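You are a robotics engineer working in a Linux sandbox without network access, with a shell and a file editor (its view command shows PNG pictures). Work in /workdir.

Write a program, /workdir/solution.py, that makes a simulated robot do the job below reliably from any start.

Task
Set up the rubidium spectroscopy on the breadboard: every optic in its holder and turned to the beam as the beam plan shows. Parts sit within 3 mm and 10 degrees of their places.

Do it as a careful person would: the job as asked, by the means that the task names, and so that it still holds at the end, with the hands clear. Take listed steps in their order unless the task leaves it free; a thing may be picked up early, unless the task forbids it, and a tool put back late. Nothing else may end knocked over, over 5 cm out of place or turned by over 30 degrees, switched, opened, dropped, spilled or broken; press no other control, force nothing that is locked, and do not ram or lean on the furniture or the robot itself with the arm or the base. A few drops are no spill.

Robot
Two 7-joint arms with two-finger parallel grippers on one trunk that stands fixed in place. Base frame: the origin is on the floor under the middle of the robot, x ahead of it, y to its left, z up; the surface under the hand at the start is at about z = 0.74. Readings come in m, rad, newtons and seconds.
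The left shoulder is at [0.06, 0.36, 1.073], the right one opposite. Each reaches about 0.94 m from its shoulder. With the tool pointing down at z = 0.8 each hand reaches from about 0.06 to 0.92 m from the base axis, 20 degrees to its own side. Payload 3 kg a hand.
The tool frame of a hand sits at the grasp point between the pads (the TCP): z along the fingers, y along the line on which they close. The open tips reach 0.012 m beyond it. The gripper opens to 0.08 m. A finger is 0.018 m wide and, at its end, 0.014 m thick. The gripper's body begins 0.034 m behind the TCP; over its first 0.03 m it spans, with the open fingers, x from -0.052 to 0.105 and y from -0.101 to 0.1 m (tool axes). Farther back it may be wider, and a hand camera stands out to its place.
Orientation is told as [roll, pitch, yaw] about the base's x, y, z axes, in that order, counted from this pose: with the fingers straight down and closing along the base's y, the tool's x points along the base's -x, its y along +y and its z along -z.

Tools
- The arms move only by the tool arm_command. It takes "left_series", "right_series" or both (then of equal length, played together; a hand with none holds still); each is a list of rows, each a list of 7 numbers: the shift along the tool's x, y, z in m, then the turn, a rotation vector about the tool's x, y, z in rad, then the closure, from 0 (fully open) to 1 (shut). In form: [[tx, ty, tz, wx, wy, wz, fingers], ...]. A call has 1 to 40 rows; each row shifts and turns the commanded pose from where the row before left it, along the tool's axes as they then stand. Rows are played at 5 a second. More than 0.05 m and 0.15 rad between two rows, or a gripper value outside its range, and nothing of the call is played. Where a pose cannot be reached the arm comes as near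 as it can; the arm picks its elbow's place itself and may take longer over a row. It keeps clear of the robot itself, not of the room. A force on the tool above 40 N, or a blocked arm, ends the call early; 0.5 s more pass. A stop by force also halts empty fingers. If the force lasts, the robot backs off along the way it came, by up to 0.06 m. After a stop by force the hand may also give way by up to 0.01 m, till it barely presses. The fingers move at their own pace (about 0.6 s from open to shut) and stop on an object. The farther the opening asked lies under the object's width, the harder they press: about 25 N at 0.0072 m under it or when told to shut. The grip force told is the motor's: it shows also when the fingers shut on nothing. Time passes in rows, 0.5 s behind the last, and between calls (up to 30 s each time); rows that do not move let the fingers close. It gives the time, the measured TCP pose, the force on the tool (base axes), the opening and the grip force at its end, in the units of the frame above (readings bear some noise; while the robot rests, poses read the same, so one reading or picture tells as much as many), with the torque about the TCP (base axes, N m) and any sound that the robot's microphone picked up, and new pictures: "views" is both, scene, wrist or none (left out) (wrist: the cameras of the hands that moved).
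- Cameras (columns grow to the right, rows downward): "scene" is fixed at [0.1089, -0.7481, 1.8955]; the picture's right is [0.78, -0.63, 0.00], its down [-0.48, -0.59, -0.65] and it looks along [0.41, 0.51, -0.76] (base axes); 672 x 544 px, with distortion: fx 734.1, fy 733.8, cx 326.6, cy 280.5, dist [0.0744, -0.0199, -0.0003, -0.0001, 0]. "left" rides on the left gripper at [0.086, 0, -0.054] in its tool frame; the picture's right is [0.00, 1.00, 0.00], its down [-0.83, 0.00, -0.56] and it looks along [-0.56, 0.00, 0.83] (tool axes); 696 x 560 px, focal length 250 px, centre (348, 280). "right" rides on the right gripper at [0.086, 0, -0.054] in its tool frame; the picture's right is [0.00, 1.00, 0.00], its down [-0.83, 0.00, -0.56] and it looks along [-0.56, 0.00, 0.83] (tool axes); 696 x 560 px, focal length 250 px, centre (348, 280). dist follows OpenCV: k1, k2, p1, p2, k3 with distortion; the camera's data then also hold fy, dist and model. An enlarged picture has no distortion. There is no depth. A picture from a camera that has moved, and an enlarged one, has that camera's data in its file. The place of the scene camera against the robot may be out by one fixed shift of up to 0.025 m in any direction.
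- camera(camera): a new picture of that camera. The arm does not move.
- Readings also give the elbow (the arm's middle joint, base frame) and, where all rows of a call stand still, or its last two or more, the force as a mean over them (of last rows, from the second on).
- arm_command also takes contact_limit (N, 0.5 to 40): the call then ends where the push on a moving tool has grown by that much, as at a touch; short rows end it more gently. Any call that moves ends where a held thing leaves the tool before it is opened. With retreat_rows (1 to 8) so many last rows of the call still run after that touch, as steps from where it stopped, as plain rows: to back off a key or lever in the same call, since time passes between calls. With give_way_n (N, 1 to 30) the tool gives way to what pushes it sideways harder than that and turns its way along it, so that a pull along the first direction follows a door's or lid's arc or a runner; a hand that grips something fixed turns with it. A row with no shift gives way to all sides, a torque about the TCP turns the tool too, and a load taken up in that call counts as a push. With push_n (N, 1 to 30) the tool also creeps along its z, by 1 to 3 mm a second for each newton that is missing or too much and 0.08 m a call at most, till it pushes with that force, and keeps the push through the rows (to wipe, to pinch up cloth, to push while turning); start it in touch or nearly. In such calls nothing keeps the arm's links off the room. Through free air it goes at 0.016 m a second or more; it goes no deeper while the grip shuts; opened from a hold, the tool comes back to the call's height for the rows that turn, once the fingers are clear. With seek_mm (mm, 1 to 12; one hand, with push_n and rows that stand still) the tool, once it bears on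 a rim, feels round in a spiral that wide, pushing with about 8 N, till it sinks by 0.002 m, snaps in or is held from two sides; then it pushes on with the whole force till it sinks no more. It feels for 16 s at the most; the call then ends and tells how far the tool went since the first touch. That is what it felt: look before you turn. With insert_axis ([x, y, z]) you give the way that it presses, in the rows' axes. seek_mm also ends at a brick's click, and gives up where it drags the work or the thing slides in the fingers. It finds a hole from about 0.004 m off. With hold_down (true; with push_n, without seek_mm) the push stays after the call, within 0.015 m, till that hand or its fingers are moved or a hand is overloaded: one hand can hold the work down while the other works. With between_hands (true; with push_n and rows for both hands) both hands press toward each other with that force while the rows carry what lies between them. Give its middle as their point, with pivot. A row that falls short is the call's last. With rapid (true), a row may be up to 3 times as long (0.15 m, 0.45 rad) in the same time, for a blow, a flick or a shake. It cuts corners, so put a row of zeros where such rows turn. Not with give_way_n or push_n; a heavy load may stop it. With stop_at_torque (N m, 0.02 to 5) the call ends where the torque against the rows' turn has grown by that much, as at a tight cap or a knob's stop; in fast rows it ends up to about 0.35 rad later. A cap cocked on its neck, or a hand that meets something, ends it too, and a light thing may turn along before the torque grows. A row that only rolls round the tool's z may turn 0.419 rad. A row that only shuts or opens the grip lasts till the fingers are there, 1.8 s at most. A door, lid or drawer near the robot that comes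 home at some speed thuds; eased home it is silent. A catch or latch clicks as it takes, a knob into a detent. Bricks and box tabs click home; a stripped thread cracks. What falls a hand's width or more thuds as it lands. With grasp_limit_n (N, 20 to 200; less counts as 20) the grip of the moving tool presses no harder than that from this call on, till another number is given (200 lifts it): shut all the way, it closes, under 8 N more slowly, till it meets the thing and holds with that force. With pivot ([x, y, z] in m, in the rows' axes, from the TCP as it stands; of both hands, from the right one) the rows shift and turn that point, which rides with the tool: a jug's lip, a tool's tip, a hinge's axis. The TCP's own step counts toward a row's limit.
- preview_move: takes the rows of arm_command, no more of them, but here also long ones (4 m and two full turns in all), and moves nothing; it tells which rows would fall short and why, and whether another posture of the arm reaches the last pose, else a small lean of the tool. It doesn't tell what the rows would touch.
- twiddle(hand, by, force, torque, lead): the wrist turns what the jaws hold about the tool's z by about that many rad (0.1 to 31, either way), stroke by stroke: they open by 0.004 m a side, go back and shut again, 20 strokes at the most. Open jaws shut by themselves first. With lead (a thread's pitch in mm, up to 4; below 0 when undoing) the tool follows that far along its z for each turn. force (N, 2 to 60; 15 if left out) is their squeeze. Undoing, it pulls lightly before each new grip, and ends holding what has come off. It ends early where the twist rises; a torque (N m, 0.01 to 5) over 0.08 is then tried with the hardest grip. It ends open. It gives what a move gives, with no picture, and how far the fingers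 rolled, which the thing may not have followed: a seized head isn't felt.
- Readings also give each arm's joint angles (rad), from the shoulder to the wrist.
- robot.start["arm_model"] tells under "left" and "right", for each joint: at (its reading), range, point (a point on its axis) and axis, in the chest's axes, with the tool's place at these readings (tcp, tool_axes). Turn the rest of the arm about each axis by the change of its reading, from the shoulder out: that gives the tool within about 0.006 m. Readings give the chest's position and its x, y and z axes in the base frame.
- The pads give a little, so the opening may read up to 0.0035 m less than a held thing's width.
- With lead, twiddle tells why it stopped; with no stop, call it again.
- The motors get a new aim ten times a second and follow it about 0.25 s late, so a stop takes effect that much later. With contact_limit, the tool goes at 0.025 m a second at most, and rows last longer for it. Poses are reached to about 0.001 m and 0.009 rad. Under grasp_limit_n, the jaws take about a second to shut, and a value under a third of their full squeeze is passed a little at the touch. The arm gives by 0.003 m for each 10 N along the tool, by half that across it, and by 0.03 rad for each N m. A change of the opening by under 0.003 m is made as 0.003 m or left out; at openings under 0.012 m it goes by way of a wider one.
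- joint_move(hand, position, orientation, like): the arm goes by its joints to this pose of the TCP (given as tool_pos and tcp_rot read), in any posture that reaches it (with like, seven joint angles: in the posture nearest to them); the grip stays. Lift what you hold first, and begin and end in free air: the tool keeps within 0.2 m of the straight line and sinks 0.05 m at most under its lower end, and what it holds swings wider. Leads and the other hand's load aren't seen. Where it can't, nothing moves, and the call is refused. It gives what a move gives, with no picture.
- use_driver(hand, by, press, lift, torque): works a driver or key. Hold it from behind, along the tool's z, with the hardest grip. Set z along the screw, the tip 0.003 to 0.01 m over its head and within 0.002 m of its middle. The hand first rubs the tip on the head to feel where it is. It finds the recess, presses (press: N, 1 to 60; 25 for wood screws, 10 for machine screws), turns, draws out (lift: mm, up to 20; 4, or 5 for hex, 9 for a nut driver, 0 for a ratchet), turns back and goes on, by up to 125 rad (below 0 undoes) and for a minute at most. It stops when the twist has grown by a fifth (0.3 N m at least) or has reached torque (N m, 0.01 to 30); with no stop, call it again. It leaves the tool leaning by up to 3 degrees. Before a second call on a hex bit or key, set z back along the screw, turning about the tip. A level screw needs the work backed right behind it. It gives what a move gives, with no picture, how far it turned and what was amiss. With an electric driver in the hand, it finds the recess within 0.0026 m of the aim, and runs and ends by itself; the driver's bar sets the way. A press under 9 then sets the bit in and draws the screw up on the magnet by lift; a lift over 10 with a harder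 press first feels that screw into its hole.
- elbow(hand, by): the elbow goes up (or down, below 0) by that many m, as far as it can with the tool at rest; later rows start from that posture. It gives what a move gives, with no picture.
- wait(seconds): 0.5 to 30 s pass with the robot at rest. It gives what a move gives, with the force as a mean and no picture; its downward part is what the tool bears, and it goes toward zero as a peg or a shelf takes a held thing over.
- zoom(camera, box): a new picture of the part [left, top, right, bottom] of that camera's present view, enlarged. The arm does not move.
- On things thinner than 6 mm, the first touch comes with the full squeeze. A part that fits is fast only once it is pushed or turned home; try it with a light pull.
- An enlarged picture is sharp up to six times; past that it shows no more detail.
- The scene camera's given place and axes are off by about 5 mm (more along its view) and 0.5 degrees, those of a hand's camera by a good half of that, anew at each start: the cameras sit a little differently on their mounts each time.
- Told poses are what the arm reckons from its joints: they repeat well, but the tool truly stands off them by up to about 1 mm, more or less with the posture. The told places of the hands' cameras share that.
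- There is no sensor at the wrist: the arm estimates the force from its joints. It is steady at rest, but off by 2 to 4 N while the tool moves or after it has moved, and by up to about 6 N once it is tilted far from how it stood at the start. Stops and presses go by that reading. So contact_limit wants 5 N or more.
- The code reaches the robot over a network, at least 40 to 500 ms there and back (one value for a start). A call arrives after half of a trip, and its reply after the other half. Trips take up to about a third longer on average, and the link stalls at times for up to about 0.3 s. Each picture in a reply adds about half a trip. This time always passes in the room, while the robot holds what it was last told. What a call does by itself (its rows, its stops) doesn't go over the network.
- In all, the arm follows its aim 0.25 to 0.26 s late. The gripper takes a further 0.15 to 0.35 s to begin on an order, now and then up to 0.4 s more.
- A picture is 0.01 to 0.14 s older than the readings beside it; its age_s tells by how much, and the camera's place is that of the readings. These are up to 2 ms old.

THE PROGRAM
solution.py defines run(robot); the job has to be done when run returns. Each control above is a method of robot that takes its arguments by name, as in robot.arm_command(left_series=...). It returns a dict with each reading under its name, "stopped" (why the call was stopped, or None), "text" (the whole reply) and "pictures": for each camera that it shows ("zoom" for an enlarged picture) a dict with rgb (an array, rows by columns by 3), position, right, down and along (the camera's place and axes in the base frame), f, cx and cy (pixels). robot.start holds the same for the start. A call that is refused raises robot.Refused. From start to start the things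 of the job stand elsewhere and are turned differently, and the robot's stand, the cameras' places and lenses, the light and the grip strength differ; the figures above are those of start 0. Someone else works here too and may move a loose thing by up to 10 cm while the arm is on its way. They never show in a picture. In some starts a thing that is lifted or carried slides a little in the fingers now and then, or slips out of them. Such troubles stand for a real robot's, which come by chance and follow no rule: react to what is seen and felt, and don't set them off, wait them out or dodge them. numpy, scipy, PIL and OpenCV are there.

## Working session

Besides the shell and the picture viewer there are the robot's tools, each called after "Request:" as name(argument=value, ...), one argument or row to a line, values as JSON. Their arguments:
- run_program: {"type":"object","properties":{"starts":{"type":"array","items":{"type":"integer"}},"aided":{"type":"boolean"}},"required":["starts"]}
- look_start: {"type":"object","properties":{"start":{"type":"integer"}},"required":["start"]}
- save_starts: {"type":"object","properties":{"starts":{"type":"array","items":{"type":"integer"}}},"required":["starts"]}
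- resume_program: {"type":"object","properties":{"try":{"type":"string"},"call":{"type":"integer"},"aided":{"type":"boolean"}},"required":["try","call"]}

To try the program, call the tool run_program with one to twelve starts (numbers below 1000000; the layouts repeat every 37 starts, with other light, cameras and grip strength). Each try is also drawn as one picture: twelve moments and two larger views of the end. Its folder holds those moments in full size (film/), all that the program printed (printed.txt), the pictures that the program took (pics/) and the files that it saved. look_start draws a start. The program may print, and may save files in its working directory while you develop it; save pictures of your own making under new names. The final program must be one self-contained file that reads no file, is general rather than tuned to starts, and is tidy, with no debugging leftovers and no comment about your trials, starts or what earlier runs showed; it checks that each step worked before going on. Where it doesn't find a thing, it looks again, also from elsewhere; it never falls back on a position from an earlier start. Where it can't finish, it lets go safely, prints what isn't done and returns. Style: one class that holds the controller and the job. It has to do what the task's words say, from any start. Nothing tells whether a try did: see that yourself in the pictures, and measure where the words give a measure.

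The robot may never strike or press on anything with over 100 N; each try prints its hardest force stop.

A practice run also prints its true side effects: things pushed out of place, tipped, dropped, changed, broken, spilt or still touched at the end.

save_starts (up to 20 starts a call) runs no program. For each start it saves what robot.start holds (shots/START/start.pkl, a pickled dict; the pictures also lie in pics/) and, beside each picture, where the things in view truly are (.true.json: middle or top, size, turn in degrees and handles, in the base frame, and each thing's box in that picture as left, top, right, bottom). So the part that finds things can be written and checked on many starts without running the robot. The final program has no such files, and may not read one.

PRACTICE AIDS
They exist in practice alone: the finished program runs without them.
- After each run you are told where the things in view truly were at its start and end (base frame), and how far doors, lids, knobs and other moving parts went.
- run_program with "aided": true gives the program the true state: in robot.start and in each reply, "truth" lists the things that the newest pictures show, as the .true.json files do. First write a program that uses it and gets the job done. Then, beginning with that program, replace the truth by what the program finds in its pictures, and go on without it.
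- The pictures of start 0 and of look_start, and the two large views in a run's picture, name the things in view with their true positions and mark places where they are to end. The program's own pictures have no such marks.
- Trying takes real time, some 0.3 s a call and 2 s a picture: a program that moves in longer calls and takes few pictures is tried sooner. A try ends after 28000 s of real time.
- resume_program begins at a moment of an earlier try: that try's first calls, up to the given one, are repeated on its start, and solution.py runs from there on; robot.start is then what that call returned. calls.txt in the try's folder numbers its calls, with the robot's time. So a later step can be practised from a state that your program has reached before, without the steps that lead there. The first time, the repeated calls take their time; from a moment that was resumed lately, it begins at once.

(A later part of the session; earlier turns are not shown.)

```bash
cd /workdir && cat src/d_grasp.py
```

```text
# ---------------------------------------------------------------- the hand, its grips and the arm

SIDES = {1: 'left', -1: 'right'}
DOWN = np.diag([-1.0, 1.0, -1.0])
FULL_GAP = 0.08
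FULL_STRETCH = 0.717
CLEAR_HEIGHT = 0.865
CAMERA = frame((0.086, 0, -0.054), np.array([Y, unit(np.array([-0.83, 0, -0.56])), unit(np.array([-0.56, 0, 0.83]))]).T)

# The hand in the tool's frame, in millimetres; the fingers are shut.
FINGERS = {side: [box((0, side * 7.25, 3), (18, 14.5, 18), 'hand'),
                  solid([(x, side * y, z) for x in (-10.5, 10.5)
                         for y, z in ((1, -6), (15.5, -6), (27, -24), (27, -34), (6, -34))], 'hand')] for side in SIDES}
PALM = box((0, 0, -42), (48, 208, 16), 'hand')
HAND = [box((0, 0, -98), (50, 212, 132), 'hand'), box((-40, 0, -61), (30, 38, 46), 'hand'),
        solid([(x, y, z) for y in (-21, 21) for x, z in ((93, -41), (114, -71), (68, -57), (90, -88))], 'hand'),
        box((52, 0, -84), (56, 24, 34), 'hand'), rod((0, 0, -160), Z, 96, 90, 'hand', 12)]
WRIST_RIM = about(Z, np.arange(0, 360, 30)) @ (0.15, 0, -0.207)


def block_grips(middle, size, dislikes):
    """The grips across a block, along those of its axes for which a dislike is given."""
    return [(middle, (np.array(size) / 2 - 1) * (1 - axis), axis, size @ axis, SQUARE, dislike)
            for axis, dislike in zip((X, Y, Z), dislikes)]


# Grips: the middle and half size of the patch that the pads may touch, the closing axis, the width, the turns that
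# the grip allows, and how little it is liked.
SQUARE, ROUND_X, ROUND_Y = np.eye(3)[None], about(X, np.arange(-60, 61, 15)), about(Y, np.arange(-60, 61, 15))
ASKEW = (about(Z, [-30, -20, -10, 0, 10, 20, 30])[:, None] @ about(X, [0, 5, 10])).reshape(-1, 3, 3)
BY_POST = ((0, 0, 21), (0, 0, 16), X, 12.6, about(Z, np.arange(-90, 90, 15)), 2.5)
RING_GRIPS = (((0, 0, 57), (0, 6, 0), X, 37.5, ROUND_Y, 0), ((0, 0, 71), (9, 0, 3), Y, 12, SQUARE, 1), BY_POST)
GRIPS = {
    'iris': RING_GRIPS, 'blue waveplate': RING_GRIPS, 'yellow waveplate': RING_GRIPS, 'lens': RING_GRIPS,
    'mirror': (*block_grips((0, 3.9, 57), (38, 10, 38), (0, 99, 0.8)),
               ((0, -0.3, 57), (17, 0, 17), Y, 18.5, SQUARE, 2), BY_POST),
    'collimator': (*block_grips((0, 0, 55), (30, 14, 34), (0, 1.2, 1.2)),
                   ((0, -18, 57), (0, 9, 0), X, 16, ROUND_Y, 1.2), ((0, -5, 57), (3, 0, 3), Y, 45.6, SQUARE, 1.2),
                   BY_POST),
    'dump': (((0, 2, 57.3), (0, 12, 0), X, 23, ROUND_Y, 0), ((0, 2, 57.3), (7, 0, 7), Y, 28, SQUARE, 0.8), BY_POST),
    'cube': (*block_grips((0, 0, 42), (34, 34, 8), (0, 0)), *block_grips((0, 0, 57), (20, 20, 20), (1.8, 1.8)),
             BY_POST),
    'filter': (*block_grips((0, 0, 56), (36, 10, 36), (0, 1.4, 0.8)), BY_POST),
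    'photodiode': (*block_grips((0, 4, 58.3), (32, 24, 40.6), (0, 0.8, 1.5)), BY_POST),
    'cell': (((0, 0, 0), (33, 0, 0), Y, 25, ROUND_X, 0), ((0, 0, 0), (0, 8, 8), X, 69, SQUARE, 1.6),
             ((0, 0, 0), (0, 7, 4), X, 70.5, ASKEW, 3.6)),
}
# Where the middle of the patch may lie in the tool's frame (x, z); the room beside each open finger, with its cost.
PAD_SPOTS = np.array([(side * x, 0, z) for x in (0, 3, 5, 7, 9, 12, 15, 19, 23, 27, 31) for side in (1, -1)[:1 + bool(x)]
                      for z in (-3, 0, 3, 6, 8, 10, 12, 14, 17, 20, 23, 26)], float)
FINGER_ROOMS = ((7.5, 0), (4, 0.4), (13, 0.3))


@lru_cache(None)
def approaches(kind):
    """All directions from which the hand can grip an optic, each with the tool's pose in the optic's frame."""
    found = []
    for middle, half, closing, width, turns, dislike in GRIPS[kind]:
        ahead = np.roll(closing, 1)
        plain = np.array([np.c_[np.cross(way * closing, ahead), way * closing, ahead] for way in (1, -1)])
        for axes in (turns[:, None, None] @ about(closing, np.arange(0, 360, 15))[:, None] @ plain).reshape(-1, 3, 3):
            found.append(Record(pose=frame(np.array(middle) * MM, axes), half=half, width=width * MM, dislike=dislike,
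                                holds=None))
    return found


def with_holds(approach, body):
    """Lists the tool's poses, the openings and their costs for an approach: the less the pads touch, the dearer."""
    if approach.holds is None:
        axes = axes_of(approach.pose)
        patch = np.array(list(product(*(np.arange(0.5 - half, half) if half else [0] for half in approach.half))))
        x, _, z = np.moveaxis(patch @ axes + PAD_SPOTS[:, None], -1, 0)
        touch = np.clip(np.minimum(9 - np.abs(x), np.minimum(12 - z, z + 6)) / 4, 0, 1).sum(1)
        touch **= 1 / np.count_nonzero(approach.half)
        skin = carry(inverse(approach.pose), np.r_[body.skin[:, :3], body.edges[:, :3]])
        x, _, z = np.moveaxis(skin[np.abs(skin[:, 1]) > approach.width / 2 + 0.0022] / MM + PAD_SPOTS[:, None], -1, 0)
        fine = (touch > 4) & ~((np.abs(x) < 12) & (z < 13.5)).any(1)
        costs = approach.dislike + 0.12 * np.maximum(11 - touch, 0) + 0.025 * length(PAD_SPOTS - (0, 0, 3))
        rooms = np.array([room for room in FINGER_ROOMS if approach.width + 2 * room[0] * MM <= FULL_GAP])
        approach.holds = np.repeat(approach.pose @ frame(-PAD_SPOTS[fine] * MM), len(rooms), 0)
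        approach.gaps = np.tile(approach.width + 2 * rooms[:, 0] * MM, fine.sum())
        approach.costs = (costs[fine, None] + rooms[:, 1]).ravel()
    return approach


def lattice(one, spacing):
    """Points spread over the surface of a solid."""
    low, high = one.corners.min(0), one.corners.max(0)
    steps = [np.linspace(a, b, int(np.ceil((b - a) / spacing)) + 1) for a, b in zip(low, high)]
    points = np.stack(np.meshgrid(*steps), -1).reshape(-1, 3)
    depth = (points @ one.planes[:, :3].T + one.planes[:, 3]).max(1)
    return np.r_[one.corners, one.edges[::round(spacing / 0.003), :3], points[(depth < 1e-6) & (depth > -0.7 * spacing)]]


@lru_cache(None)
def hand_points():
    """Points on the hand, each with the side of the finger that it moves with (0 for none), in batches."""
    groups = [(lattice(one, 0.005), side) for side in SIDES for one in FINGERS[side]]
    groups += [(lattice(one, 0.009), 0) for one in HAND]
    points = np.concatenate([np.c_[group, np.tile((1, side), (len(group), 1))] for group, side in groups])
    order = np.argsort(-points[:, 2] + 0.03 * np.random.default_rng(0).normal(size=len(points)))
    return [batch.T.astype(np.float32) for batch in np.split(points[order], [60, 200, 600, 1400])]


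MAP_CORNER, MAP_SIZE = (0.1, -0.95), (1200, 1900)


def tops_of(thing, extra):
    """The heights of a thing's solids on the millimetre map, grown by a margin for safety."""
    patches, inward = [], inverse(thing.pose)
    for one in thing.body.solids:
        margin = extra + (0.009 if thing.body is CARD else 0.0023)
        corners = carry(thing.pose, one.corners)[:, :2] - MAP_CORNER
        low = np.clip((corners.min(0) - margin) / MM, 0, MAP_SIZE).astype(int)
        high = np.clip((corners.max(0) + margin) / MM + 1, 0, MAP_SIZE).astype(int)
        x, y = (MAP_CORNER[k] + (np.arange(low[k], high[k]) + 0.5) * MM for k in (0, 1))
        a, b, c, d = (one.planes @ inward).T[:, :, None, None]
        c = np.where(np.abs(c) < 1e-6, 1e-6, c)
        level = (margin * (1 - 0.5 * np.abs(c)) - a * x[:, None] - b * y - d) / c
        top, bottom = np.where(c > 0, level, np.inf).min(0), np.where(c < 0, level, -np.inf).max(0)
        patches.append((np.s_[low[0]:high[0], low[1]:high[1]], np.where(top > bottom, top, 0).astype(np.float32)))
    return patches


def relief(things, extra=0.0, floor=TABLE_TOP + MM):
    """A map of the highest point over each square millimetre of the bench."""
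    heights = np.full(MAP_SIZE, floor + extra / 2, np.float32)
    for thing in things:
        known = thing.__dict__.setdefault('tops', {})
        if extra not in known or known[extra][0] is not thing.pose:
            known[extra] = thing.pose, tops_of(thing, extra)
        for cells, top in known[extra][1]:
            np.maximum(heights[cells], top, out=heights[cells])
    return heights


def above(heights, points):
    """How far each point is above a relief."""
    row, column = (((points[..., k] - MAP_CORNER[k]) / MM).astype(np.int32) for k in (0, 1))
    return points[..., 2] - heights.take(row * MAP_SIZE[1] + column, mode='clip')


def hand_clear(heights, tools, gaps):
    """For each pose of the tool: can the hand come straight down to it?"""
    clear = np.ones(len(tools), bool)
    spread = np.reshape(gaps, (-1, 1)) / 2 * tools[:, :3, 1]
    moves = np.concatenate([tools[:, :3], spread[..., None]], 2).astype(np.float32)
    for batch in hand_points():
        if clear.any():
            clear[clear] = above(heights, np.swapaxes(moves[clear] @ batch, 1, 2)).min(1) > 0
    return clear


def headroom(heights, tools, gap, load):
    """For each pose of the tool: how far are the hand and the points of its load above the relief?"""
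    hand = np.concatenate(hand_points(), 1).T[::2]
    return above(heights, carry(tools, np.r_[hand[:, :3] + hand[:, 4:] * Y * gap / 2, load])).min(-1)


def hand_costs(reliefs, pose, way, chosen=np.s_[:]):
    """What each hold on an optic in a pose costs: nothing, a little if there is little room, or infinity.

    The reliefs are those for the open fingers, for the shut fingers, and one with room to spare.
    """
    tools, gaps = pose @ way.holds[chosen], way.gaps[chosen]
    costs = np.zeros(len(tools))
    for heights, openings, fine in zip(reliefs, (gaps, 0 * gaps + way.width, gaps), (np.inf, np.inf, 0.6)):
        left = np.flatnonzero(np.isfinite(costs))
        costs[left[~hand_clear(heights, tools[left], openings[left])]] += fine
    return costs


def best_hold(reliefs, pose, way, costs, bar):
    """The cheapest hold, and its cost, when the room for the hand is added to the costs; it has to beat the bar."""
    best, order = (bar, 0), np.argsort(costs)
    for chosen in np.split(order, [3]):
        chosen = chosen[costs[chosen] < best[0]]
        if len(chosen):
            best = min(best, *zip(costs[chosen] + hand_costs(reliefs, pose, way, chosen), chosen))
    return best


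def lean_of(tools):
    """The angle between the tool and straight down."""
    return np.arccos(np.clip(-tools[..., 2, 2], -1, 1))


def bearing(arm, tools):
    """Poses as position, lean vector and yaw; the yaw is counted so that the last joint stays in its range."""
    lean = unit(np.cross(-Z, tools[..., :3, 2])) * lean_of(tools)[..., None]
    level = turn(-lean) @ axes_of(tools) @ DOWN
    out = place(tools) - arm.shoulder
    middle = np.arctan2(out[..., 1], out[..., 0]) - arm.side * np.pi / 4
    yaw = middle + (np.arctan2(level[..., 1, 0], level[..., 0, 0]) - middle + np.pi) % (2 * np.pi) - np.pi
    return np.concatenate([place(tools), lean, yaw[..., None]], -1)


def tool_at(bearings):
    return frame(bearings[..., :3], turn(bearings[..., 3:6]) @ turn(bearings[..., 6:] * Z) @ DOWN)


def stretch(arm, tools):
    """Roughly how far the wrist is from the shoulder."""
    out = place(tools) - 0.207 * tools[..., :3, 2] - arm.shoulder
    along = (out * tools[..., :3, 2]).sum(-1)
    return np.hypot(np.sqrt(np.maximum((out ** 2).sum(-1) - along ** 2, 0)) - 0.088, along)


def chain(arm, joints):
    """The joints' points and axes and the tool's pose, for rows of joint angles."""
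    pose, points, axes = np.tile(arm.chest, (len(joints), 1, 1)), [], []
    for point, axis, angles in zip(arm.points, arm.axes, (joints - arm.at).T):
        points.append(carry(pose, point))
        axes.append(axes_of(pose) @ axis)
        pose = pose @ frame(point, turn(angles[:, None] * axis)) @ frame(-point)
    return np.stack(points, 1), np.stack(axes, 1), pose @ arm.tool_at_start


def postures(arm, tools, joints):
    """The joint angles to which the arm comes from the given ones for each pose of the tool, and which get there."""
    joints = np.tile(joints, (len(tools), 1))
    start, goal = bearing(arm, chain(arm, joints[:1])[2]), bearing(arm, tools)
    damping = np.diag([3e-4, 3e-4, 3e-3, 3e-4, 3e-4, 3e-4, 3e-4])
    for share in np.minimum(np.arange(1, 15) / 7, 1):
        aim = tool_at(start + (goal - start) * share)
        points, axes, tool = chain(arm, joints)
        miss = np.c_[place(aim) - place(tool), 0.15 * np.cross(axes_of(tool), axes_of(aim), axis=1).sum(2)]
        lever = np.concatenate([np.cross(axes, place(tool)[:, None] - points), 0.3 * axes], 2)
        step = np.linalg.solve(lever @ np.swapaxes(lever, 1, 2) + damping, lever @ miss[..., None])[..., 0]
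        joints = np.clip(joints + step.clip(-0.5, 0.5), *arm.limits.T)
    return joints, length(miss) < 0.0015


def wrist_clear(arm, joints, heights):
    """For each posture: are the wrist and the forearm, which runs on the wrist's inner side, above the relief?"""
    points, axes, tool = chain(arm, joints)
    wrist, elbow, inward = points[:, 5], points[:, 3], -arm.side * axes[:, 5]
    balls = [place(tool) - 0.24 * tool[:, :3, 2]]
    balls += [wrist + (elbow - wrist) * share + inward * aside
              for share, aside in product((0, 0.2, 0.4, 0.6), (-0.015, 0.035, 0.085))]
    steps = np.arange(-0.05, 0.051, 0.01)
    ball = grid_over(steps, steps, 0.0).reshape(-1, 3)
    ball = ball[length(ball) < 0.057]
    ball[:, 2] = -np.sqrt(0.061 ** 2 - (ball ** 2).sum(1))
    return above(heights, np.stack(balls, 1)[:, :, None] + ball).min((1, 2)) > 0


def strain(arm, tools, heights):
    """How awkward each pose of the tool is for the arm; infinite if out of reach or if the arm would touch."""
    joints, reached = postures(arm, tools, arm.at)
    spare = np.minimum(joints - arm.limits[:, 0], arm.limits[:, 1] - joints).min(1)
    far = np.maximum(stretch(arm, tools) - 0.64, 0) / (FULL_STRETCH - 0.64)
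    fine = reached & (spare > 0.08) & (far < 1) & wrist_clear(arm, joints, heights)
    return np.where(fine, far ** 2 + 2 * np.maximum(0.35 - spare, 0), np.inf)
```

```bash
cd /workdir && cat src/e_job.py
```

```text
# ---------------------------------------------------------------- the job

LIMITS = (2.2, 3.6, 5.5, 12)
# The limits of cost and the stages of goals with which a move is sought, in turn.
ESCALATION = (*product(LIMITS[:2], range(2)), *product(LIMITS[2:], range(3)), (LIMITS[-1], 3))
MOST_MOVES, MOVES_EACH, MOST_TOURS = 80, 7, 9
LOW_OPTICS = ('cube', 'cell')
ROWS = (0,) * 4 + (1,) * 7 + (2,) * 3
# Survey stations of the left camera (x, y from the board's middle, yaw); the right camera takes their mirror image.
STATIONS = ((-0.22, 0.42, 0), (-0.22, 0.12, 0), (0, 0.12, 0), (0, 0.10, 80), (0, 0.42, 0), (0, 0.52, -80), (0, 0.24, -80))
SEARCH_ORDER = ('collimator', 'photodiode', 'yellow waveplate', 'lens', 'cube', 'filter', 'blue waveplate', 'cell',
                'mirror', 'dump', 'iris')


class SpectroscopyBuilder:
    """Drives the two arms and keeps track of what stands where."""

    def __init__(self, robot):
        self.robot, self.readings = robot, robot.start
        self.arms = [self.describe_arm(side) for side in SIDES]
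        self.board, self.furniture, self.holders, self.seats = None, [], [], []
        self.parts, self.vouched, self.routes, self.tours = [], [], {}, 0
        self.failed, self.refused = [], []

    # ------------------------------------------------------------ controller

    def describe_arm(self, side):
        name = SIDES[side]
        model = self.readings['arm_model'][name]
        chest = frame(self.readings['chest position'], np.array(self.readings['chest axes']).T)
        arm = Record(side=side, name=name, chest=chest, at=np.array(model['at']), limits=np.array(model['range']),
                     points=np.array(model['point']), axes=unit(np.array(model['axis'])),
                     tool_at_start=frame(model['tcp'], np.array(model['tool_axes']).T),
                     shoulder=carry(chest, np.array(model['point'][0])),
                     rest=frame((0.33, side * 0.58, 1.1), DOWN), mount=np.eye(4), closure=0.0, load=None, hold=None)
        arm.aim = self.tool(arm)
        arm.lens = inverse(arm.aim) @ develop(self.readings['pictures'][name], arm.mount, []).told
        return arm

    def tool(self, arm):
        axes = Rotation.from_euler('xyz', self.readings[arm.name + '_tcp_rot']).as_matrix() @ DOWN
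        return frame(self.readings[arm.name + '_tool_pos'], axes)

    def gap(self, arm):
        return self.readings[arm.name + '_finger_gap']

    @staticmethod
    def rows_through(poses, closure, stride=0.048, twist=0.145):
        """Rows that lead from the first pose through the others."""
        rows = []
        for start, end in zip(poses, poses[1:]):
            step = inverse(start) @ end
            turning = turn_of(axes_of(step))
            count = int(max(length(place(step)) / stride, length(turning) / twist)) + 1
            rows += [[*map(float, turn(-turning * k / count) @ place(step) / count), *map(float, turning / count),
                      closure] for k in range(count)]
        return rows

    def follow(self, arm, poses, stride=0.048, **options):
        """Moves the tool through the poses; tells whether it came to the last."""
        rows = self.rows_through([arm.aim, *poses], arm.closure, stride)
        for first in range(0, len(rows), 40):
            self.readings = self.robot.arm_command(**{arm.name + '_series': rows[first:first + 40]}, views='none',
                                                   **options)
            if self.readings['stopped']:
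                break
        off = inverse(poses[-1]) @ self.tool(arm)
        shift, twist = place(off), turn_of(axes_of(off))
        drift = 0.015 * length(place(poses[-1]) - place(arm.aim))
        if self.readings['stopped'] or length(shift) > 0.004 + drift or length(twist) > 0.04:
            arm.aim = self.tool(arm)
            return False
        trust = 0.3 if len(rows) > 3 else 0.0
        arm.aim = poses[-1] @ frame(shift * (0.7 if drift > MM and length(shift) > 0.002 else trust), turn(twist * trust))
        return True

    def set_gap(self, arm, gap):
        arm.closure = float(np.clip(1 - gap / FULL_GAP, 0, 1))
        return self.follow(arm, [arm.aim])

    def lifted(self, arm, tools):
        """The poses raised as far as needed for the hand, the wrist and the load to pass over everything."""
        corners = np.concatenate([one.corners for one in (*HAND, FINGERS[1][0], FINGERS[-1][0])])
        corners = np.r_[corners, corners[-16:] + Y * FULL_GAP / 2, corners[-16:] - Y * FULL_GAP / 2, WRIST_RIM]
        if arm.load:
            corners = np.r_[corners, carry(arm.hold, arm.load.body.corners)]
        return frame(Z * np.maximum(CLEAR_HEIGHT - carry(tools, corners)[..., 2].min(-1), 0)[..., None]) @ tools

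    def route(self, arm, start, goal):
        """Poses from one raised pose to another that keep off the cards."""
        start, goal, cards = bearing(arm, start), bearing(arm, goal), self.cards()
        for bow in np.arange(0, 0.2, 0.03):
            span = goal - start
            count = int(max((length(span[:3]) + 3 * bow) / 0.046, length(span[3:]) / 0.135)) + 1
            share = np.arange(1, count + 1)[:, None] / count
            back = bow * np.minimum(1, 4 * np.minimum(share, 1 - share))
            poses = self.lifted(arm, frame(-X * back) @ tool_at(start + span * share))
            load = carry(poses @ arm.hold, arm.load.body.corners) if arm.load else place(poses)
            if hand_clear(cards, poses[:-1], FULL_GAP * (1 - arm.closure)).all() and above(cards, load).min() > 0:
                break
        return list(poses)

    def skimmed(self, arm, tools):
        """The poses at the heights at which the hand and its load pass safely over just what is under them."""
        heights, body = relief([*self.fixtures(), *self.resting()], 0.016), arm.load.body
        room = headroom(heights, tools, self.gap(arm), carry(arm.hold, np.r_[body.corners, body.skin[::4, :3]]))
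        rises = np.maximum(0.012 - room, CLEAR_HEIGHT - carry(tools, WRIST_RIM)[..., 2].min(-1))
        return frame(Z * rises[..., None]) @ tools

    def hazard(self, arm, tools):
        """How bad a fall of the load from each pose would be: the higher and the nearer the table's edge, the worse."""
        corners = carry(tools @ arm.hold, arm.load.body.corners)
        x, y, _ = np.moveaxis(carry(inverse(self.board.pose), corners.mean(-2)), -1, 0)
        fall, edge = corners[..., 2].min(-1) - TABLE_TOP, TABLE.corners.min(0)
        return fall * np.exp(-np.minimum(x - edge[0], -np.abs(y) - edge[1]) / (0.06 + fall))

    def low_route(self, arm, goal):
        """Poses that take a load to the place above a pose, low over the bench and well in from its edges."""
        start, end = bearing(arm, arm.aim), bearing(arm, goal)
        pulls = (np.array([0.3, 0.8])[:, None, None] * (about(Z, np.arange(0, 360, 45)) @ X)).reshape(-1, 3)
        first, last = np.array(list(product(np.pad(pulls, ((1, 0), (0, 4))), repeat=2))).swapaxes(0, 1)[:, :, None]
        share = np.linspace(0, 1, 241)[:, None]
        curves = start + (end - start) * share ** 2 * (3 - 2 * share) \
            + share * (1 - share) * (first * (1 - share) + last * share)
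        steps = np.diff(curves, axis=1, prepend=curves[:, :1])
        rows = np.maximum(length(steps[..., :3]) / 0.024, length(steps[..., 3:]) / 0.135).cumsum(1)
        tools = self.skimmed(arm, tool_at(curves[:, ::12]))
        hazards, wound = self.hazard(arm, tools), np.abs(bearing(arm, tools) - curves[:, ::12])[..., 6].max(1)
        best = np.argmin(hazards.max(1) + hazards.mean(1) + 0.0004 * rows[:, -1] + wound
                         + np.maximum(stretch(arm, tools) - 0.68, 0).sum(1))
        marks = np.linspace(0, rows[best, -1], 4 * int(rows[best, -1]) + 5)
        tools = self.skimmed(arm, tool_at(np.array([np.interp(marks, rows[best], one) for one in curves[best].T]).T))
        levels = maximum_filter(tools[:, 2, 3], 9)
        tools[:, 2, 3] = np.minimum(np.maximum.accumulate(levels), np.maximum.accumulate(levels[::-1])[::-1])
        return list(tools[::4])

    def rise(self, arm, top=None):
        """Straight up, slowly at first, to a pose or to where the hand and its load clear everything."""
        top = self.lifted(arm, arm.aim) if top is None else top
        climb = top[2, 3] - arm.aim[2, 3]
        if climb < 0.002:
            return True
        slow = [frame(Z * height) @ arm.aim for height in (0.003, 0.008, 0.015, 0.024, 0.036) if height < climb]
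        return self.follow(arm, [*slow, top], 0.025)

    def free_hand(self, arm):
        """Rises, and opens the fingers wide unless they hold something."""
        self.rise(arm)
        if arm.closure > 0 and not arm.load:
            self.set_gap(arm, FULL_GAP)

    def travel(self, arm, goal, low=False):
        """Up, and over everything to the place above a pose. The other arm makes room first."""
        for other in self.arms:
            if other is not arm and length(place(other.aim) - place(other.rest)) > 0.05:
                self.retire(other)
        if low:
            top, *poses = self.low_route(arm, goal)
            return self.rise(arm, top) and self.follow(arm, poses)
        return self.rise(arm) and self.follow(arm, self.route(arm, arm.aim, self.lifted(arm, goal)))

    def retire(self, arm):
        self.rise(arm)
        if not self.follow(arm, self.route(arm, arm.aim, arm.rest)):
            self.untangle(arm)

    def untangle(self, arm):
        """Brings an arm that fell short of its aim back to a plain posture."""
        self.rise(arm)
        self.follow(arm, [frame(Z * max(1.05 - arm.aim[2, 3], 0) - X * 0.05) @ arm.aim])
        try:
            self.readings = self.robot.joint_move(hand=arm.name, position=[float(v) for v in place(arm.rest)],
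                                                  orientation=[0.0, 0.0, 0.0], like=[float(v) for v in arm.at])
        except self.robot.Refused:
            pass
        arm.aim = self.tool(arm)

    def in_reach(self, arm, tools):
        """Asks the robot whether the arm can go down to each of the poses in turn."""
        poses = [arm.aim]
        for tool in tools:
            top = self.lifted(arm, tool)
            way = self.route(arm, self.lifted(arm, poses[-1]), top)
            poses += [*way[3::4], top, tool, top]
        try:
            reply = self.robot.preview_move(**{arm.name + '_series': self.rows_through(poses, arm.closure, 1, 1)[:40]})
        except self.robot.Refused:
            return True
        return 'every row is in reach' in reply['text']

    def come_over(self, arm, tool, low=False):
        """Travels to the place above a pose; tells whether the arm, as it then stands, has room to go down to it."""
        if not self.travel(arm, tool, low):
            return False
        joints = postures(arm, tool[None], self.readings[arm.name + '_joint angles'])[0]
        return wrist_clear(arm, joints, relief([*self.fixtures(), *self.resting()]))[0]

    # ------------------------------------------------------------ looking

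    def fixtures(self):
        return [self.board, *self.furniture]

    def cards(self):
        return relief([thing for thing in self.furniture if thing.body is CARD])

    def resting(self, *but):
        """The optics that are known and not in a hand."""
        but = (*but, *(arm.load for arm in self.arms))
        return [part for part in self.parts if all(part is not other for other in but)]

    def forget(self, *parts):
        self.parts = [part for part in self.parts if all(part is not other for other in parts)]

    def view_of(self, arm, picture):
        tool = develop(picture, arm.mount, []).told @ inverse(arm.lens)
        blockers = [(tool @ frame(Y * side * self.gap(arm) / 2), FINGERS[side]) for side in SIDES] + [(tool, [PALM])]
        view = develop(picture, arm.mount, blockers)
        view.side, view.tool, view.past_hand = arm.side, tool, view.open
        if arm.load:
            view.open = develop(picture, arm.mount, [*blockers, (tool @ arm.hold, arm.load.body.solids)]).open
        if self.furniture:
            explain(view, [Record(body=TABLE, pose=self.board.pose), *self.fixtures()])
        return view

    def picture(self, arm):
        return self.view_of(arm, self.robot.camera(camera=arm.name)['pictures'][arm.name])

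    def close_up(self, arm, points):
        """An enlarged picture that shows the points."""
        first = self.robot.start['pictures'][arm.name]
        size = np.array(first['rgb'].shape[1::-1])
        camera = Record(pose=self.tool(arm) @ arm.lens @ arm.mount, f=first['f'], centre=(first['cx'], first['cy']))
        pixels = project(camera, points)[0]
        half = size / 2 * np.clip((np.ptp(pixels, axis=0) / size).max() * 1.25, 0.3, 0.9)
        middle = np.clip((pixels.min(0) + pixels.max(0)) / 2, half, size - half)
        reply = self.robot.zoom(camera=arm.name, box=[int(v) for v in (*(middle - half), *(middle + half))])
        return self.view_of(arm, reply['pictures']['zoom'])

    def look_at(self, arm, point, eyes, towards):
        """A picture of a point from a side other than the given eyes', with the hand near the given pose."""
        yaw, ahead, aside = np.array(list(product(np.arange(0, 360, 20), (0.02, 0.07, 0.12, 0.18),
                                                  (-0.1, -0.05, 0, 0.05, 0.1)))).T
        axes = about(Z, yaw) @ DOWN
        offset = np.c_[ahead - place(CAMERA)[0], aside, np.zeros(len(yaw))]
        tools = frame(np.r_[point[:2], CLEAR_HEIGHT + 0.035] + (axes @ offset[..., None])[..., 0], axes)
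        sights = unit(place(tools @ CAMERA) - point)
        apart = np.abs(bearing(arm, tools) - bearing(arm, towards))
        cost = 8 * length(place(tools @ CAMERA) - point) + 0.5 * apart[:, 6] + length(apart[:, :3]) + 2 * np.abs(aside)
        for eye in eyes:
            cost += 4 * np.maximum(0.7 - np.arccos(np.clip(sights @ unit(eye - point), -1, 1)), 0)
        heights = relief(self.furniture, 0.01)
        cost += strain(arm, tools, heights) + np.where(hand_clear(heights, tools, FULL_GAP), 0, np.inf)
        if np.isfinite(cost.min()) and not self.travel(arm, tools[cost.argmin()]):
            self.untangle(arm)
        return self.picture(arm)

    def look_round(self, point, count=3):
        arm, views = min(self.arms, key=lambda arm: length(arm.shoulder - point) - 9 * bool(arm.load)), []
        for _ in range(count):
            views.append(self.look_at(arm, point, [place(view.pose) for view in views], arm.aim))
        return views

    def tour(self, middle, shift=(0, 0)):
        """Pictures of the whole bench from both hands."""
        views, self.tours = [], self.tours + 1
        for arm in self.arms:
            self.free_hand(arm)
            for x, y, yaw in STATIONS:
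                axes = about(Z, arm.side * yaw) @ DOWN
                spot = np.r_[middle[:2] + shift + (x, arm.side * y), 1.02] - axes @ place(CAMERA)
                out = (spot - arm.shoulder) * (1, 1, 0)
                if not self.travel(arm, frame(spot - unit(out) * max(length(out) - 0.77, 0), axes)):
                    self.untangle(arm)
                views.append(self.picture(arm))
        return views

    def survey(self):
        """Finds the board, the furniture and the optics, and calibrates the hand cameras on the board's holes."""
        views = [self.view_of(arm, self.robot.start['pictures'][arm.name]) for arm in self.arms]
        board = find_board(views)[0]
        for _ in range(3):
            views = self.tour(place(board))
            board, mounts, agreeing = calibrate(views, find_board(views)[0])
            if agreeing > 150 and length(place(find_board(views)[0]) - place(board)) < 0.005:
                break
        else:
            raise RuntimeError('the breadboard was not found')
        for arm in self.arms:
            arm.mount = mounts[arm.side]
        self.board = Record(body=BOARD, pose=board)
        self.take_stock(views)

    def take_stock(self, views):
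        """Brings everything up to date from the pictures of a tour."""
        self.furnish(find_furniture(views, self.board.pose))
        for view in views:
            explain(view, [Record(body=TABLE, pose=self.board.pose), *self.fixtures()])
        self.update(views, place(self.board.pose), 2.0)

    def missing(self):
        kinds = [kind for kind, *_ in PLAN]
        for part in self.parts:
            kinds.remove(part.kind)
        return sorted(kinds, key=SEARCH_ORDER.index)

    def clues(self, part, views):
        near = best_views(views, carry(part.pose, part.body.head))
        return [evidence(view, part.kind, self.resting(part)) for view in near]

    def doubted(self, part, clues):
        """Do the pictures speak against an optic being where it is thought to be?"""
        moved = improve(part.kind, part.pose, clues, (0.006, 0.006, 0, 0, 0, 0.3), 0.002)
        here, there = rate(part.kind, np.array([part.pose, moved]), clues, 0.002)
        shift = length(carry(moved, part.body.corners) - carry(part.pose, part.body.corners)).max()
        return here < -0.08 or (there > here + 0.15 and shift > 0.004)

    def refit(self, part, views):
        """Fits an optic anew to the views; tells whether they bear it out."""
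        clues = self.clues(part, views)
        sighting = settle(part.kind, part.pose, clues)
        if part.kind not in TWO_WAYS:
            reverse = settle(part.kind, sighting.pose @ frame(axes=about(Z, 180)), clues)
            if reverse.score + reverse.support > sighting.score + sighting.support + 0.04:
                sighting = reverse
        there = sighting.score + sighting.support > 0.33 and not self.doubted(sighting, clues)
        if there:
            part.pose = sighting.pose
        return there

    def update(self, views, point, radius):
        """Fits the optics round a point anew, checks the others and searches for all that are not where they were."""
        gone = []
        for part in self.resting():
            centre, clues = carry(part.pose, part.body.centre), self.clues(part, views)
            if len(clues) > 1 and (not self.refit(part, views) if length((centre - point)[:2]) < radius
                                   else self.doubted(part, clues)):
                gone.append(part)
        self.forget(*gone)
        for strict in (True, False):
            for kind in self.missing():
                self.find(kind, views, [carry(part.pose, part.body.head) for part in gone if part.kind == kind], strict)

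    def find(self, kind, views, hints, strict):
        """Searches the views for one optic of a kind, and notes it."""
        xs = self.board.pose[0, 3] + np.arange(-0.22, 0.36, 0.004)
        ys = self.board.pose[1, 3] + np.arange(-0.62, 0.62, 0.004)
        clues = [evidence(view, kind, self.resting()) for view in views]
        count = {'mirror': 5, 'dump': 8, 'iris': 10}.get(kind, 3)
        spots = [*hot_spots(kind, clues, xs, ys, count, self.cards()), *hints]
        sighting = search(kind, spots, clues, self.fixtures(), self.resting(), self.seats, strict)
        if sighting:
            sighting.moved, sighting.handy, sighting.stuck = 0, None, None
            self.parts.append(sighting)

    def look_again(self, points, everywhere=False):
        """Looks for the missing and the doubted optics round the points, then if need be on the whole bench."""
        for point in points:
            self.update(self.look_round(point, 4), point, 0.13)
        for again in (False, True):
            if (self.missing() or (everywhere and not again)) and self.tours < MOST_TOURS:
                self.take_stock(self.tour(place(self.board.pose), (-0.06, 0.05) if self.tours % 2 else (0, 0)))
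        self.vouched = [part for part in self.resting()
                        if any(length(carry(part.pose, part.body.centre) - point) < 0.03 for point in points)]

    def surprises(self, views, point, *but):
        """Checks the things round a point in new pictures; gives the places of those that have moved."""
        places = []
        for part in self.resting(*but, *self.vouched):
            centre = carry(part.pose, part.body.centre)
            clues = self.clues(part, views) if length(centre - point) < 0.22 else []
            if clues and self.doubted(part, clues):
                places.append(centre)
        return places

    # ------------------------------------------------------------ planning

    def furnish(self, furniture):
        """Notes the stands and cards, and lists the holders of the plan in its order and the stands' sockets."""
        self.furniture, self.holders = furniture, []
        for (kind, x, y, degrees), row in zip(PLAN, ROWS):
            pose = self.board.pose @ frame(np.array([x, y, 63 if kind == 'cell' else 6]) * MM, about(Z, degrees))
            self.holders.append(Record(kind=kind, row=row, pose=pose, body=SHAPES[kind],
                                       form=SEATS['cradle' if kind == 'cell' else 'holder']))
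        sockets = [Record(kind=None, pose=stand.pose @ frame(np.array([x, y, 11]) * MM), form=SEATS['socket'])
                   for stand in furniture if stand.body is not CARD for x, y in SOCKETS[stand.side]]
        self.seats = self.holders + sockets

    @staticmethod
    def targets(kind, seat, any_turn=False):
        """The poses that an optic may have in a seat."""
        if kind == 'cell':
            turns = (about(Z, [0, 180])[:, None] @ about(X, [0, -15, 15, -30, 30])).reshape(-1, 3, 3)
        else:
            turns = about(Z, np.arange(0, 360, 30) if any_turn else [0, 180] if kind in TWO_WAYS else [0])
        return [Record(pose=seat.pose @ frame(axes=axes), seat=seat, cost=0.5 * (any_turn and bool(seat.kind)))
                for axes in turns]

    @staticmethod
    def is_level(kind, pose):
        return abs(pose[2, 0]) < 0.07 if kind == 'cell' else pose[2, 2] > 0.99

    def sits_in(self, part, seat):
        return length(place(part.pose) - place(seat.pose)) < 0.003 and self.is_level(part.kind, part.pose)

    def is_placed(self, part, seat):
        along = (inverse(seat.pose) @ part.pose)[0, 0]
        return part.kind == seat.kind and self.sits_in(part, seat) \
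            and (abs(along) if part.kind in TWO_WAYS else along) > np.cos(np.radians(5))

    def open_jobs(self):
        """The optics that are not yet in place, each with its holder, in the plan's order."""
        seats = [seat for seat in self.holders if not any(self.is_placed(p, seat) for p in self.parts)]
        loose = [part for part in self.parts if not any(self.is_placed(part, seat) for seat in self.holders)]
        if not (seats and loose):
            return []
        cost = [[length(place(part.pose) - place(seat.pose)) ** 2 - self.sits_in(part, seat) + 100 * (part.kind != seat.kind)
                 for part in loose] for seat in seats]
        return [(loose[j], seats[i]) for i, j in zip(*linear_sum_assignment(cost)) if loose[j].kind == seats[i].kind]
```

```bash
cd /workdir && cat src/f_steps.py
```

```text
    @staticmethod
    def among(noted, arm, tools):
        """Which poses are close to one that has been noted for the arm."""
        near = np.zeros(tools.shape[:-2], bool)
        for side, pose in noted:
            if side == arm.side:
                alike = (axes_of(tools) * axes_of(pose)).sum((-1, -2)) > 2.95
                near |= alike & (length(place(tools) - place(pose)) < 0.012)
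        return near

    def spare_targets(self, part):
        """The poses in which an optic can wait: the cell on a flat top, the others in any socket or holder."""
        if part.kind == 'cell':
            return self.floor_targets(part, 20)
        return [target for seat in self.seats if seat.kind != 'cell' and not self.sits_in(part, seat)
                for target in self.targets(part.kind, seat, True)]

    def floor_targets(self, part, most):
        """Poses in which an optic can be laid down on a free patch of the table or the board, each way up."""
        heights, steps = relief([*self.fixtures(), *self.resting(part)]), np.arange(-0.05, 0.051, 0.005)
        disc = grid_over(steps, steps, 0.0).reshape(-1, 3)
        spots = carry(self.board.pose, grid_over(np.arange(-0.12, 0.18, 0.01), np.arange(-0.53, 0.54, 0.01), 0.0))
        spots = spots.reshape(-1, 3) * (1, 1, 0)
        levels = -above(heights, spots[:, None] + disc[length(disc) < 0.051])
        spots[:, 2] = levels.min(1) - MM
        spots, chosen = spots[np.ptp(levels, axis=1) < MM], [place(part.pose)]
        while len(spots) and len(chosen) <= most:
            apart = length(spots[:, None] - chosen).min(1)
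            spots = spots[apart > 0.04]
            chosen += list(spots[apart[apart > 0.04].argsort()[-1:]])
        middle = (part.body.corners.min(0) + part.body.corners.max(0)) / 2
        ways = [frame(-carry(way, middle) * (1, 1, 0)) @ way for way in resting_ways(part.kind) if way[2, 2] > -0.5]
        return [Record(pose=unrolled(part.kind, frame(spot, about(Z, degrees)) @ way), seat=None, cost=0.6 * rank)
                for spot in chosen[1:] for rank, way in enumerate(ways) for degrees in range(0, 360, 45)]

    def strain(self, arm, tools, heights):
        """As the function of that name, but infinite also where the arm has refused."""
        costs, hopeful = np.full(len(tools), np.inf), stretch(arm, tools) < FULL_STRETCH
        hopeful &= ~self.among(self.refused, arm, tools)
        if hopeful.any():
            costs[hopeful] = strain(arm, tools[hopeful], heights)
        return costs

    def rough_costs(self, arms, starts, ends, heights):
        """What each arm, target and approach costs at least; starts is None for an optic that is already held."""
        costs = []
        for arm in arms:
            fine = (lean_of(ends) < 1.2) & (stretch(arm, ends) < FULL_STRETCH) & ~self.among(self.refused, arm, ends)
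            taking = 0 if starts is None else 1.2 * lean_of(starts) ** 2 + self.strain(arm, starts, heights)
            costs.append(np.where(fine, 0.6 * lean_of(ends) ** 2, np.inf) + taking)
        return np.array(costs)

    def moves(self, part, targets, others, limit, pose=None, arms=None, ways=None):
        """Yields the best move of an optic to each target that can be had within the limit, the cheapest first."""
        pose, arms = part.pose if pose is None else pose, arms or self.arms
        held, things = any(arm.load is part for arm in arms), [*self.fixtures(), *others]
        ways = [way for way in ways or approaches(part.kind)
                if way.dislike < limit and (held or lean_of(pose @ way.pose) < 1.1)]
        optics, skin = relief(others, floor=0.0), part.body.skin[::2]
        targets = [target for target in targets if above(optics, carry(target.pose, skin[:, :3])).min() > 0]
        buried = not held and above(optics, carry(pose, skin[:, :3] - 0.004 * skin[:, 3:6])).min() < 0
        if buried or not (targets and ways):
            return
        tight, roomy = relief(things, -0.0012) - 0.002 if held else relief(things), relief(things, 0.003)
        at_start, at_end = (relief([*things, Record(body=part.body, pose=pose)]), tight, roomy), (tight, tight, roomy)
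        middles = np.array([way.pose for way in ways]) @ frame(-Z * (0 if held else 0.004))
        poses = np.array([target.pose for target in targets])
        rough = self.rough_costs(arms, None if held else pose @ middles, poses[:, None] @ middles, tight)
        rough += np.array([target.cost for target in targets])[:, None]
        least, bar = np.array([way.dislike for way in ways], float), np.full(len(targets), float(limit))
        queue, taking, best = np.argwhere(rough < limit), {}, {}
        while len(queue):
            ahead = rough[tuple(queue.T)] + least[queue[:, 2]]
            for goal in sorted(best, key=bar.take):
                if bar[goal] <= ahead.min() + 0.15:
                    bar[goal] = -np.inf
                    yield best.pop(goal)
            hopeful = ahead < bar[queue[:, 1]]
            batch, queue = np.split(queue[hopeful][np.argsort(ahead[hopeful], kind='stable')], [60])
            for index, arm in enumerate(arms):
                _, goals, sides = batch[batch[:, 0] == index].T
                bases = rough[index, goals, sides] + self.strain(arm, poses[goals] @ middles[sides], tight)
                for goal, side, base in zip(goals, sides, bases):
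                    way = with_holds(ways[side], part.body)
                    if side not in taking:
                        taking[side] = way.costs + (0 if held else hand_costs(at_start, pose, way))
                        least[side] = taking[side].min(initial=np.inf)
                    cost, hold = best_hold(at_end, poses[goal], way, base + taking[side], bar[goal])
                    if cost < bar[goal]:
                        bar[goal], best[goal] = cost, Record(cost=cost, part=part, arm=arm, target=targets[goal],
                                                             way=way, hold=way.holds[hold], gap=way.gaps[hold])
        yield from sorted(best.values(), key=lambda move: move.cost)

    def best_move(self, part, targets, others, limit, **options):
        return next(self.moves(part, targets, others, limit, **options), None)

    def finished_before(self, seat):
        """The optics that may already stand in their holders when the seat's turn comes."""
        return [other for other in self.holders if other.row <= seat.row and other is not seat]

    def goals(self, part, seat, stage):
        """Where an optic may go: 0 its holder, 1 seats that lead to that, 2 places to lie that lead to those, 3 any."""
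        if stage == 0:
            return self.targets(part.kind, seat)
        if (id(part), stage) not in self.routes:
            earlier = self.finished_before(seat)
            if stage == 1:
                found = [(move.target, move.cost)
                         for move in self.moves(part, self.spare_targets(part), earlier, 6, seat.pose)]
            elif stage == 2:
                onward = [(target, self.best_move(part, nearest(self.goals(part, seat, 1), target, 12), earlier, 5,
                                                  pose=target.pose))
                          for target in self.floor_targets(part, 6) if part.kind != 'cell' and target.cost < 1]
                found = [(target, move.cost) for target, move in onward if move]
            else:
                found = [(target, target.cost + 3 * (abs(target.pose[2, :3] @ part.pose[2, :3]) > 0.9))
                         for target in self.floor_targets(part, 8)]
            self.routes[id(part), stage] = [Record(pose=target.pose, seat=target.seat, cost=cost)
                                            for target, cost in found]
        return self.routes[id(part), stage]

    def in_the_way(self, part, targets, limit, spots):
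        """The fewest optics round the spots that have to go before an optic can be brought to a target."""
        def apart(job):
            return min(length((carry(job[0].pose, job[0].body.head) - spot)[:2]) for spot in spots)

        def frees(jobs):
            return jobs and self.best_move(part, targets, self.resting(part, *(other for other, _ in jobs)), limit)

        jobs = self.open_jobs()
        if limit == LIMITS[-1]:
            jobs += [(other, seat) for other, seat in product(self.parts, self.holders) if self.is_placed(other, seat)]
        blockers = sorted((job for job in jobs if job[0] is not part and apart(job) < 0.3), key=apart)
        if not frees(blockers):
            return []
        for job in blockers[::-1]:
            fewer = [other for other in blockers if other is not job]
            blockers = fewer if frees(fewer) else blockers
        return blockers

    def towards(self, part, targets, limit, depth):
        """A move that brings an optic to one of the targets, or that clears its way."""
        move = self.best_move(part, targets, self.resting(part), limit)
        if move or not (depth and targets):
            return move
        spots = [carry(part.pose, part.body.centre)]
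        spots += [place(targets[0].pose)] * all(target.seat is targets[0].seat for target in targets)
        for blocker, seat in self.in_the_way(part, targets, limit, spots):
            for stage in (1, 2) if limit > LIMITS[1] else (1,):
                aside = [target for target in self.goals(blocker, seat, stage)
                         if min(length((place(target.pose) - spot)[:2]) for spot in spots) > 0.12]
                move = blocker.moved < MOVES_EACH and self.towards(blocker, aside, limit, depth - 1)
                if move:
                    return move
        return None

    def can_grip(self, part, pose, others, limit):
        return bool(self.best_move(part, [Record(pose=pose, seat=None, cost=0.0)], others, limit, pose=pose))

    def is_handy(self, part, seat):
        """Will an optic stay put, and still be easy to take when its turn comes?"""
        if part.handy is not part.pose and self.is_level(part.kind, part.pose) \
                and self.can_grip(part, part.pose, self.finished_before(seat), LIMITS[0]):
            part.handy = part.pose
        return part.handy is part.pose

    def free_slides(self, part):
        """The level shifts by which an optic can slide without meeting anything, those into the open first."""
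        things, centre = [*self.fixtures(), *self.resting(part)], carry(part.pose, part.body.centre)
        heights, skin = relief(things, -0.003), carry(part.pose, part.body.skin[:, :3]) + Z * 2 * MM
        directions = about(Z, np.arange(0, 360, 15)) @ X
        if part.kind == 'cell':
            directions = directions[np.abs(directions @ part.pose[:3, 0]) > 0.85]
        shifts = directions[:, None] * np.arange(0, 0.11, 0.005)[:, None]
        met = (above(heights, skin + shifts[..., None, :]) < 0).sum(2)
        shifts = shifts[:, 4::3][np.logical_and.accumulate(met <= met[0, 0] + 2, 1)[:, 4::3]]
        steps = np.arange(-0.08, 0.081, 0.005)
        around = grid_over(steps, steps, 0.0).reshape(-1, 3)
        rises = skin[:, 2].min() - centre[2] + above(heights, centre + shifts[:, None] + around)
        crowding = np.minimum(np.abs(rises), 0.06) @ np.exp(-(length(around) / 0.05) ** 2) / 3
        away = length(centre + shifts - place(self.board.pose) + 0.1 * X)
        return shifts[np.argsort(crowding + 2 * away + 3 * length(shifts))]

    def presses_on(self, part, heights):
        """The arms and poses with which the shut fingers can press on an optic's top, the easiest first."""
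        own = relief([part], -0.002, 0.0)
        yaw, lean = np.array(list(product(np.arange(0, 360, 15), (0, -15, 15, -30, 30, -45, 45)))).T
        axes = about(Z, yaw) @ DOWN @ about(Y, lean)
        tips = np.outer(np.sign(axes[:, 2, 0].round(3)), -0.009 * X) + 0.012 * Z
        tools = frame(carry(part.pose, np.array(GRIPS[part.kind][0][0]) * MM), axes) @ frame(-tips)
        fingertips = np.concatenate([lattice(FINGERS[side][0], 0.003) for side in SIDES])
        tools[:, 2, 3] -= above(own, carry(tools, fingertips)).min(1)
        tools = tools[hand_clear(heights, tools, 0) & hand_clear(own, frame(Z * MM) @ tools, 0)]
        options = [(cost, arm, tool) for arm in self.arms
                   for cost, tool in zip(self.strain(arm, tools, heights) + lean_of(tools), tools) if cost < np.inf]
        return [option[1:] for option in sorted(options, key=lambda option: option[0])]

    def drag_for(self, part):
        """A way to draw an optic that can't be gripped into the open, with the fingertips pressed on its top."""
        heights = relief([*self.fixtures(), *self.resting(part)], MM)
        presses, drags = self.presses_on(part, heights), []
        for shift in self.free_slides(part):
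            for arm, tool in presses:
                path = frame(np.linspace(0, 1, 12)[:, None] * shift) @ tool
                if hand_clear(heights, path, 0).all() and self.strain(arm, path[-1:], heights) < np.inf:
                    drags.append(Record(part=part, arm=arm, tool=tool, shift=shift, way=None))
                    if self.can_grip(part, frame(shift) @ part.pose, self.resting(part), LIMITS[1]):
                        return drags[-1]
                    break
            if len(drags) > 15:
                break
        return next(iter(drags), None)

    def next_move(self):
        """The next thing to do. Optics that would get walled in are taken first, then the leaflet's rows in order."""
        self.routes = {}
        jobs = [(part, seat) for part, seat in self.open_jobs() if part.moved < MOVES_EACH and part.stuck is not part.pose]
        jobs.sort(key=lambda job: job[0].kind not in LOW_OPTICS)
        rows = sorted({seat.row for _, seat in jobs})
        early = [(part, seat) for part, seat in jobs if not self.is_handy(part, seat)
                 and not any(self.sits_in(part, other) for other in self.seats)]
        for group in (early, *([job for job in jobs if job[1].row == row] for row in rows)):
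            for (limit, stage), depth, (part, seat) in product(ESCALATION, (0, 2), group):
                if stage or seat.row == rows[0] or group is not early:
                    move = part.stuck is not part.pose and self.towards(part, self.goals(part, seat, stage), limit, depth)
                    if move:
                        return move
            for part, _ in group:
                move = part.stuck is not part.pose and self.drag_for(part)
                if move:
                    return move
                part.stuck = part.pose
        return None
```

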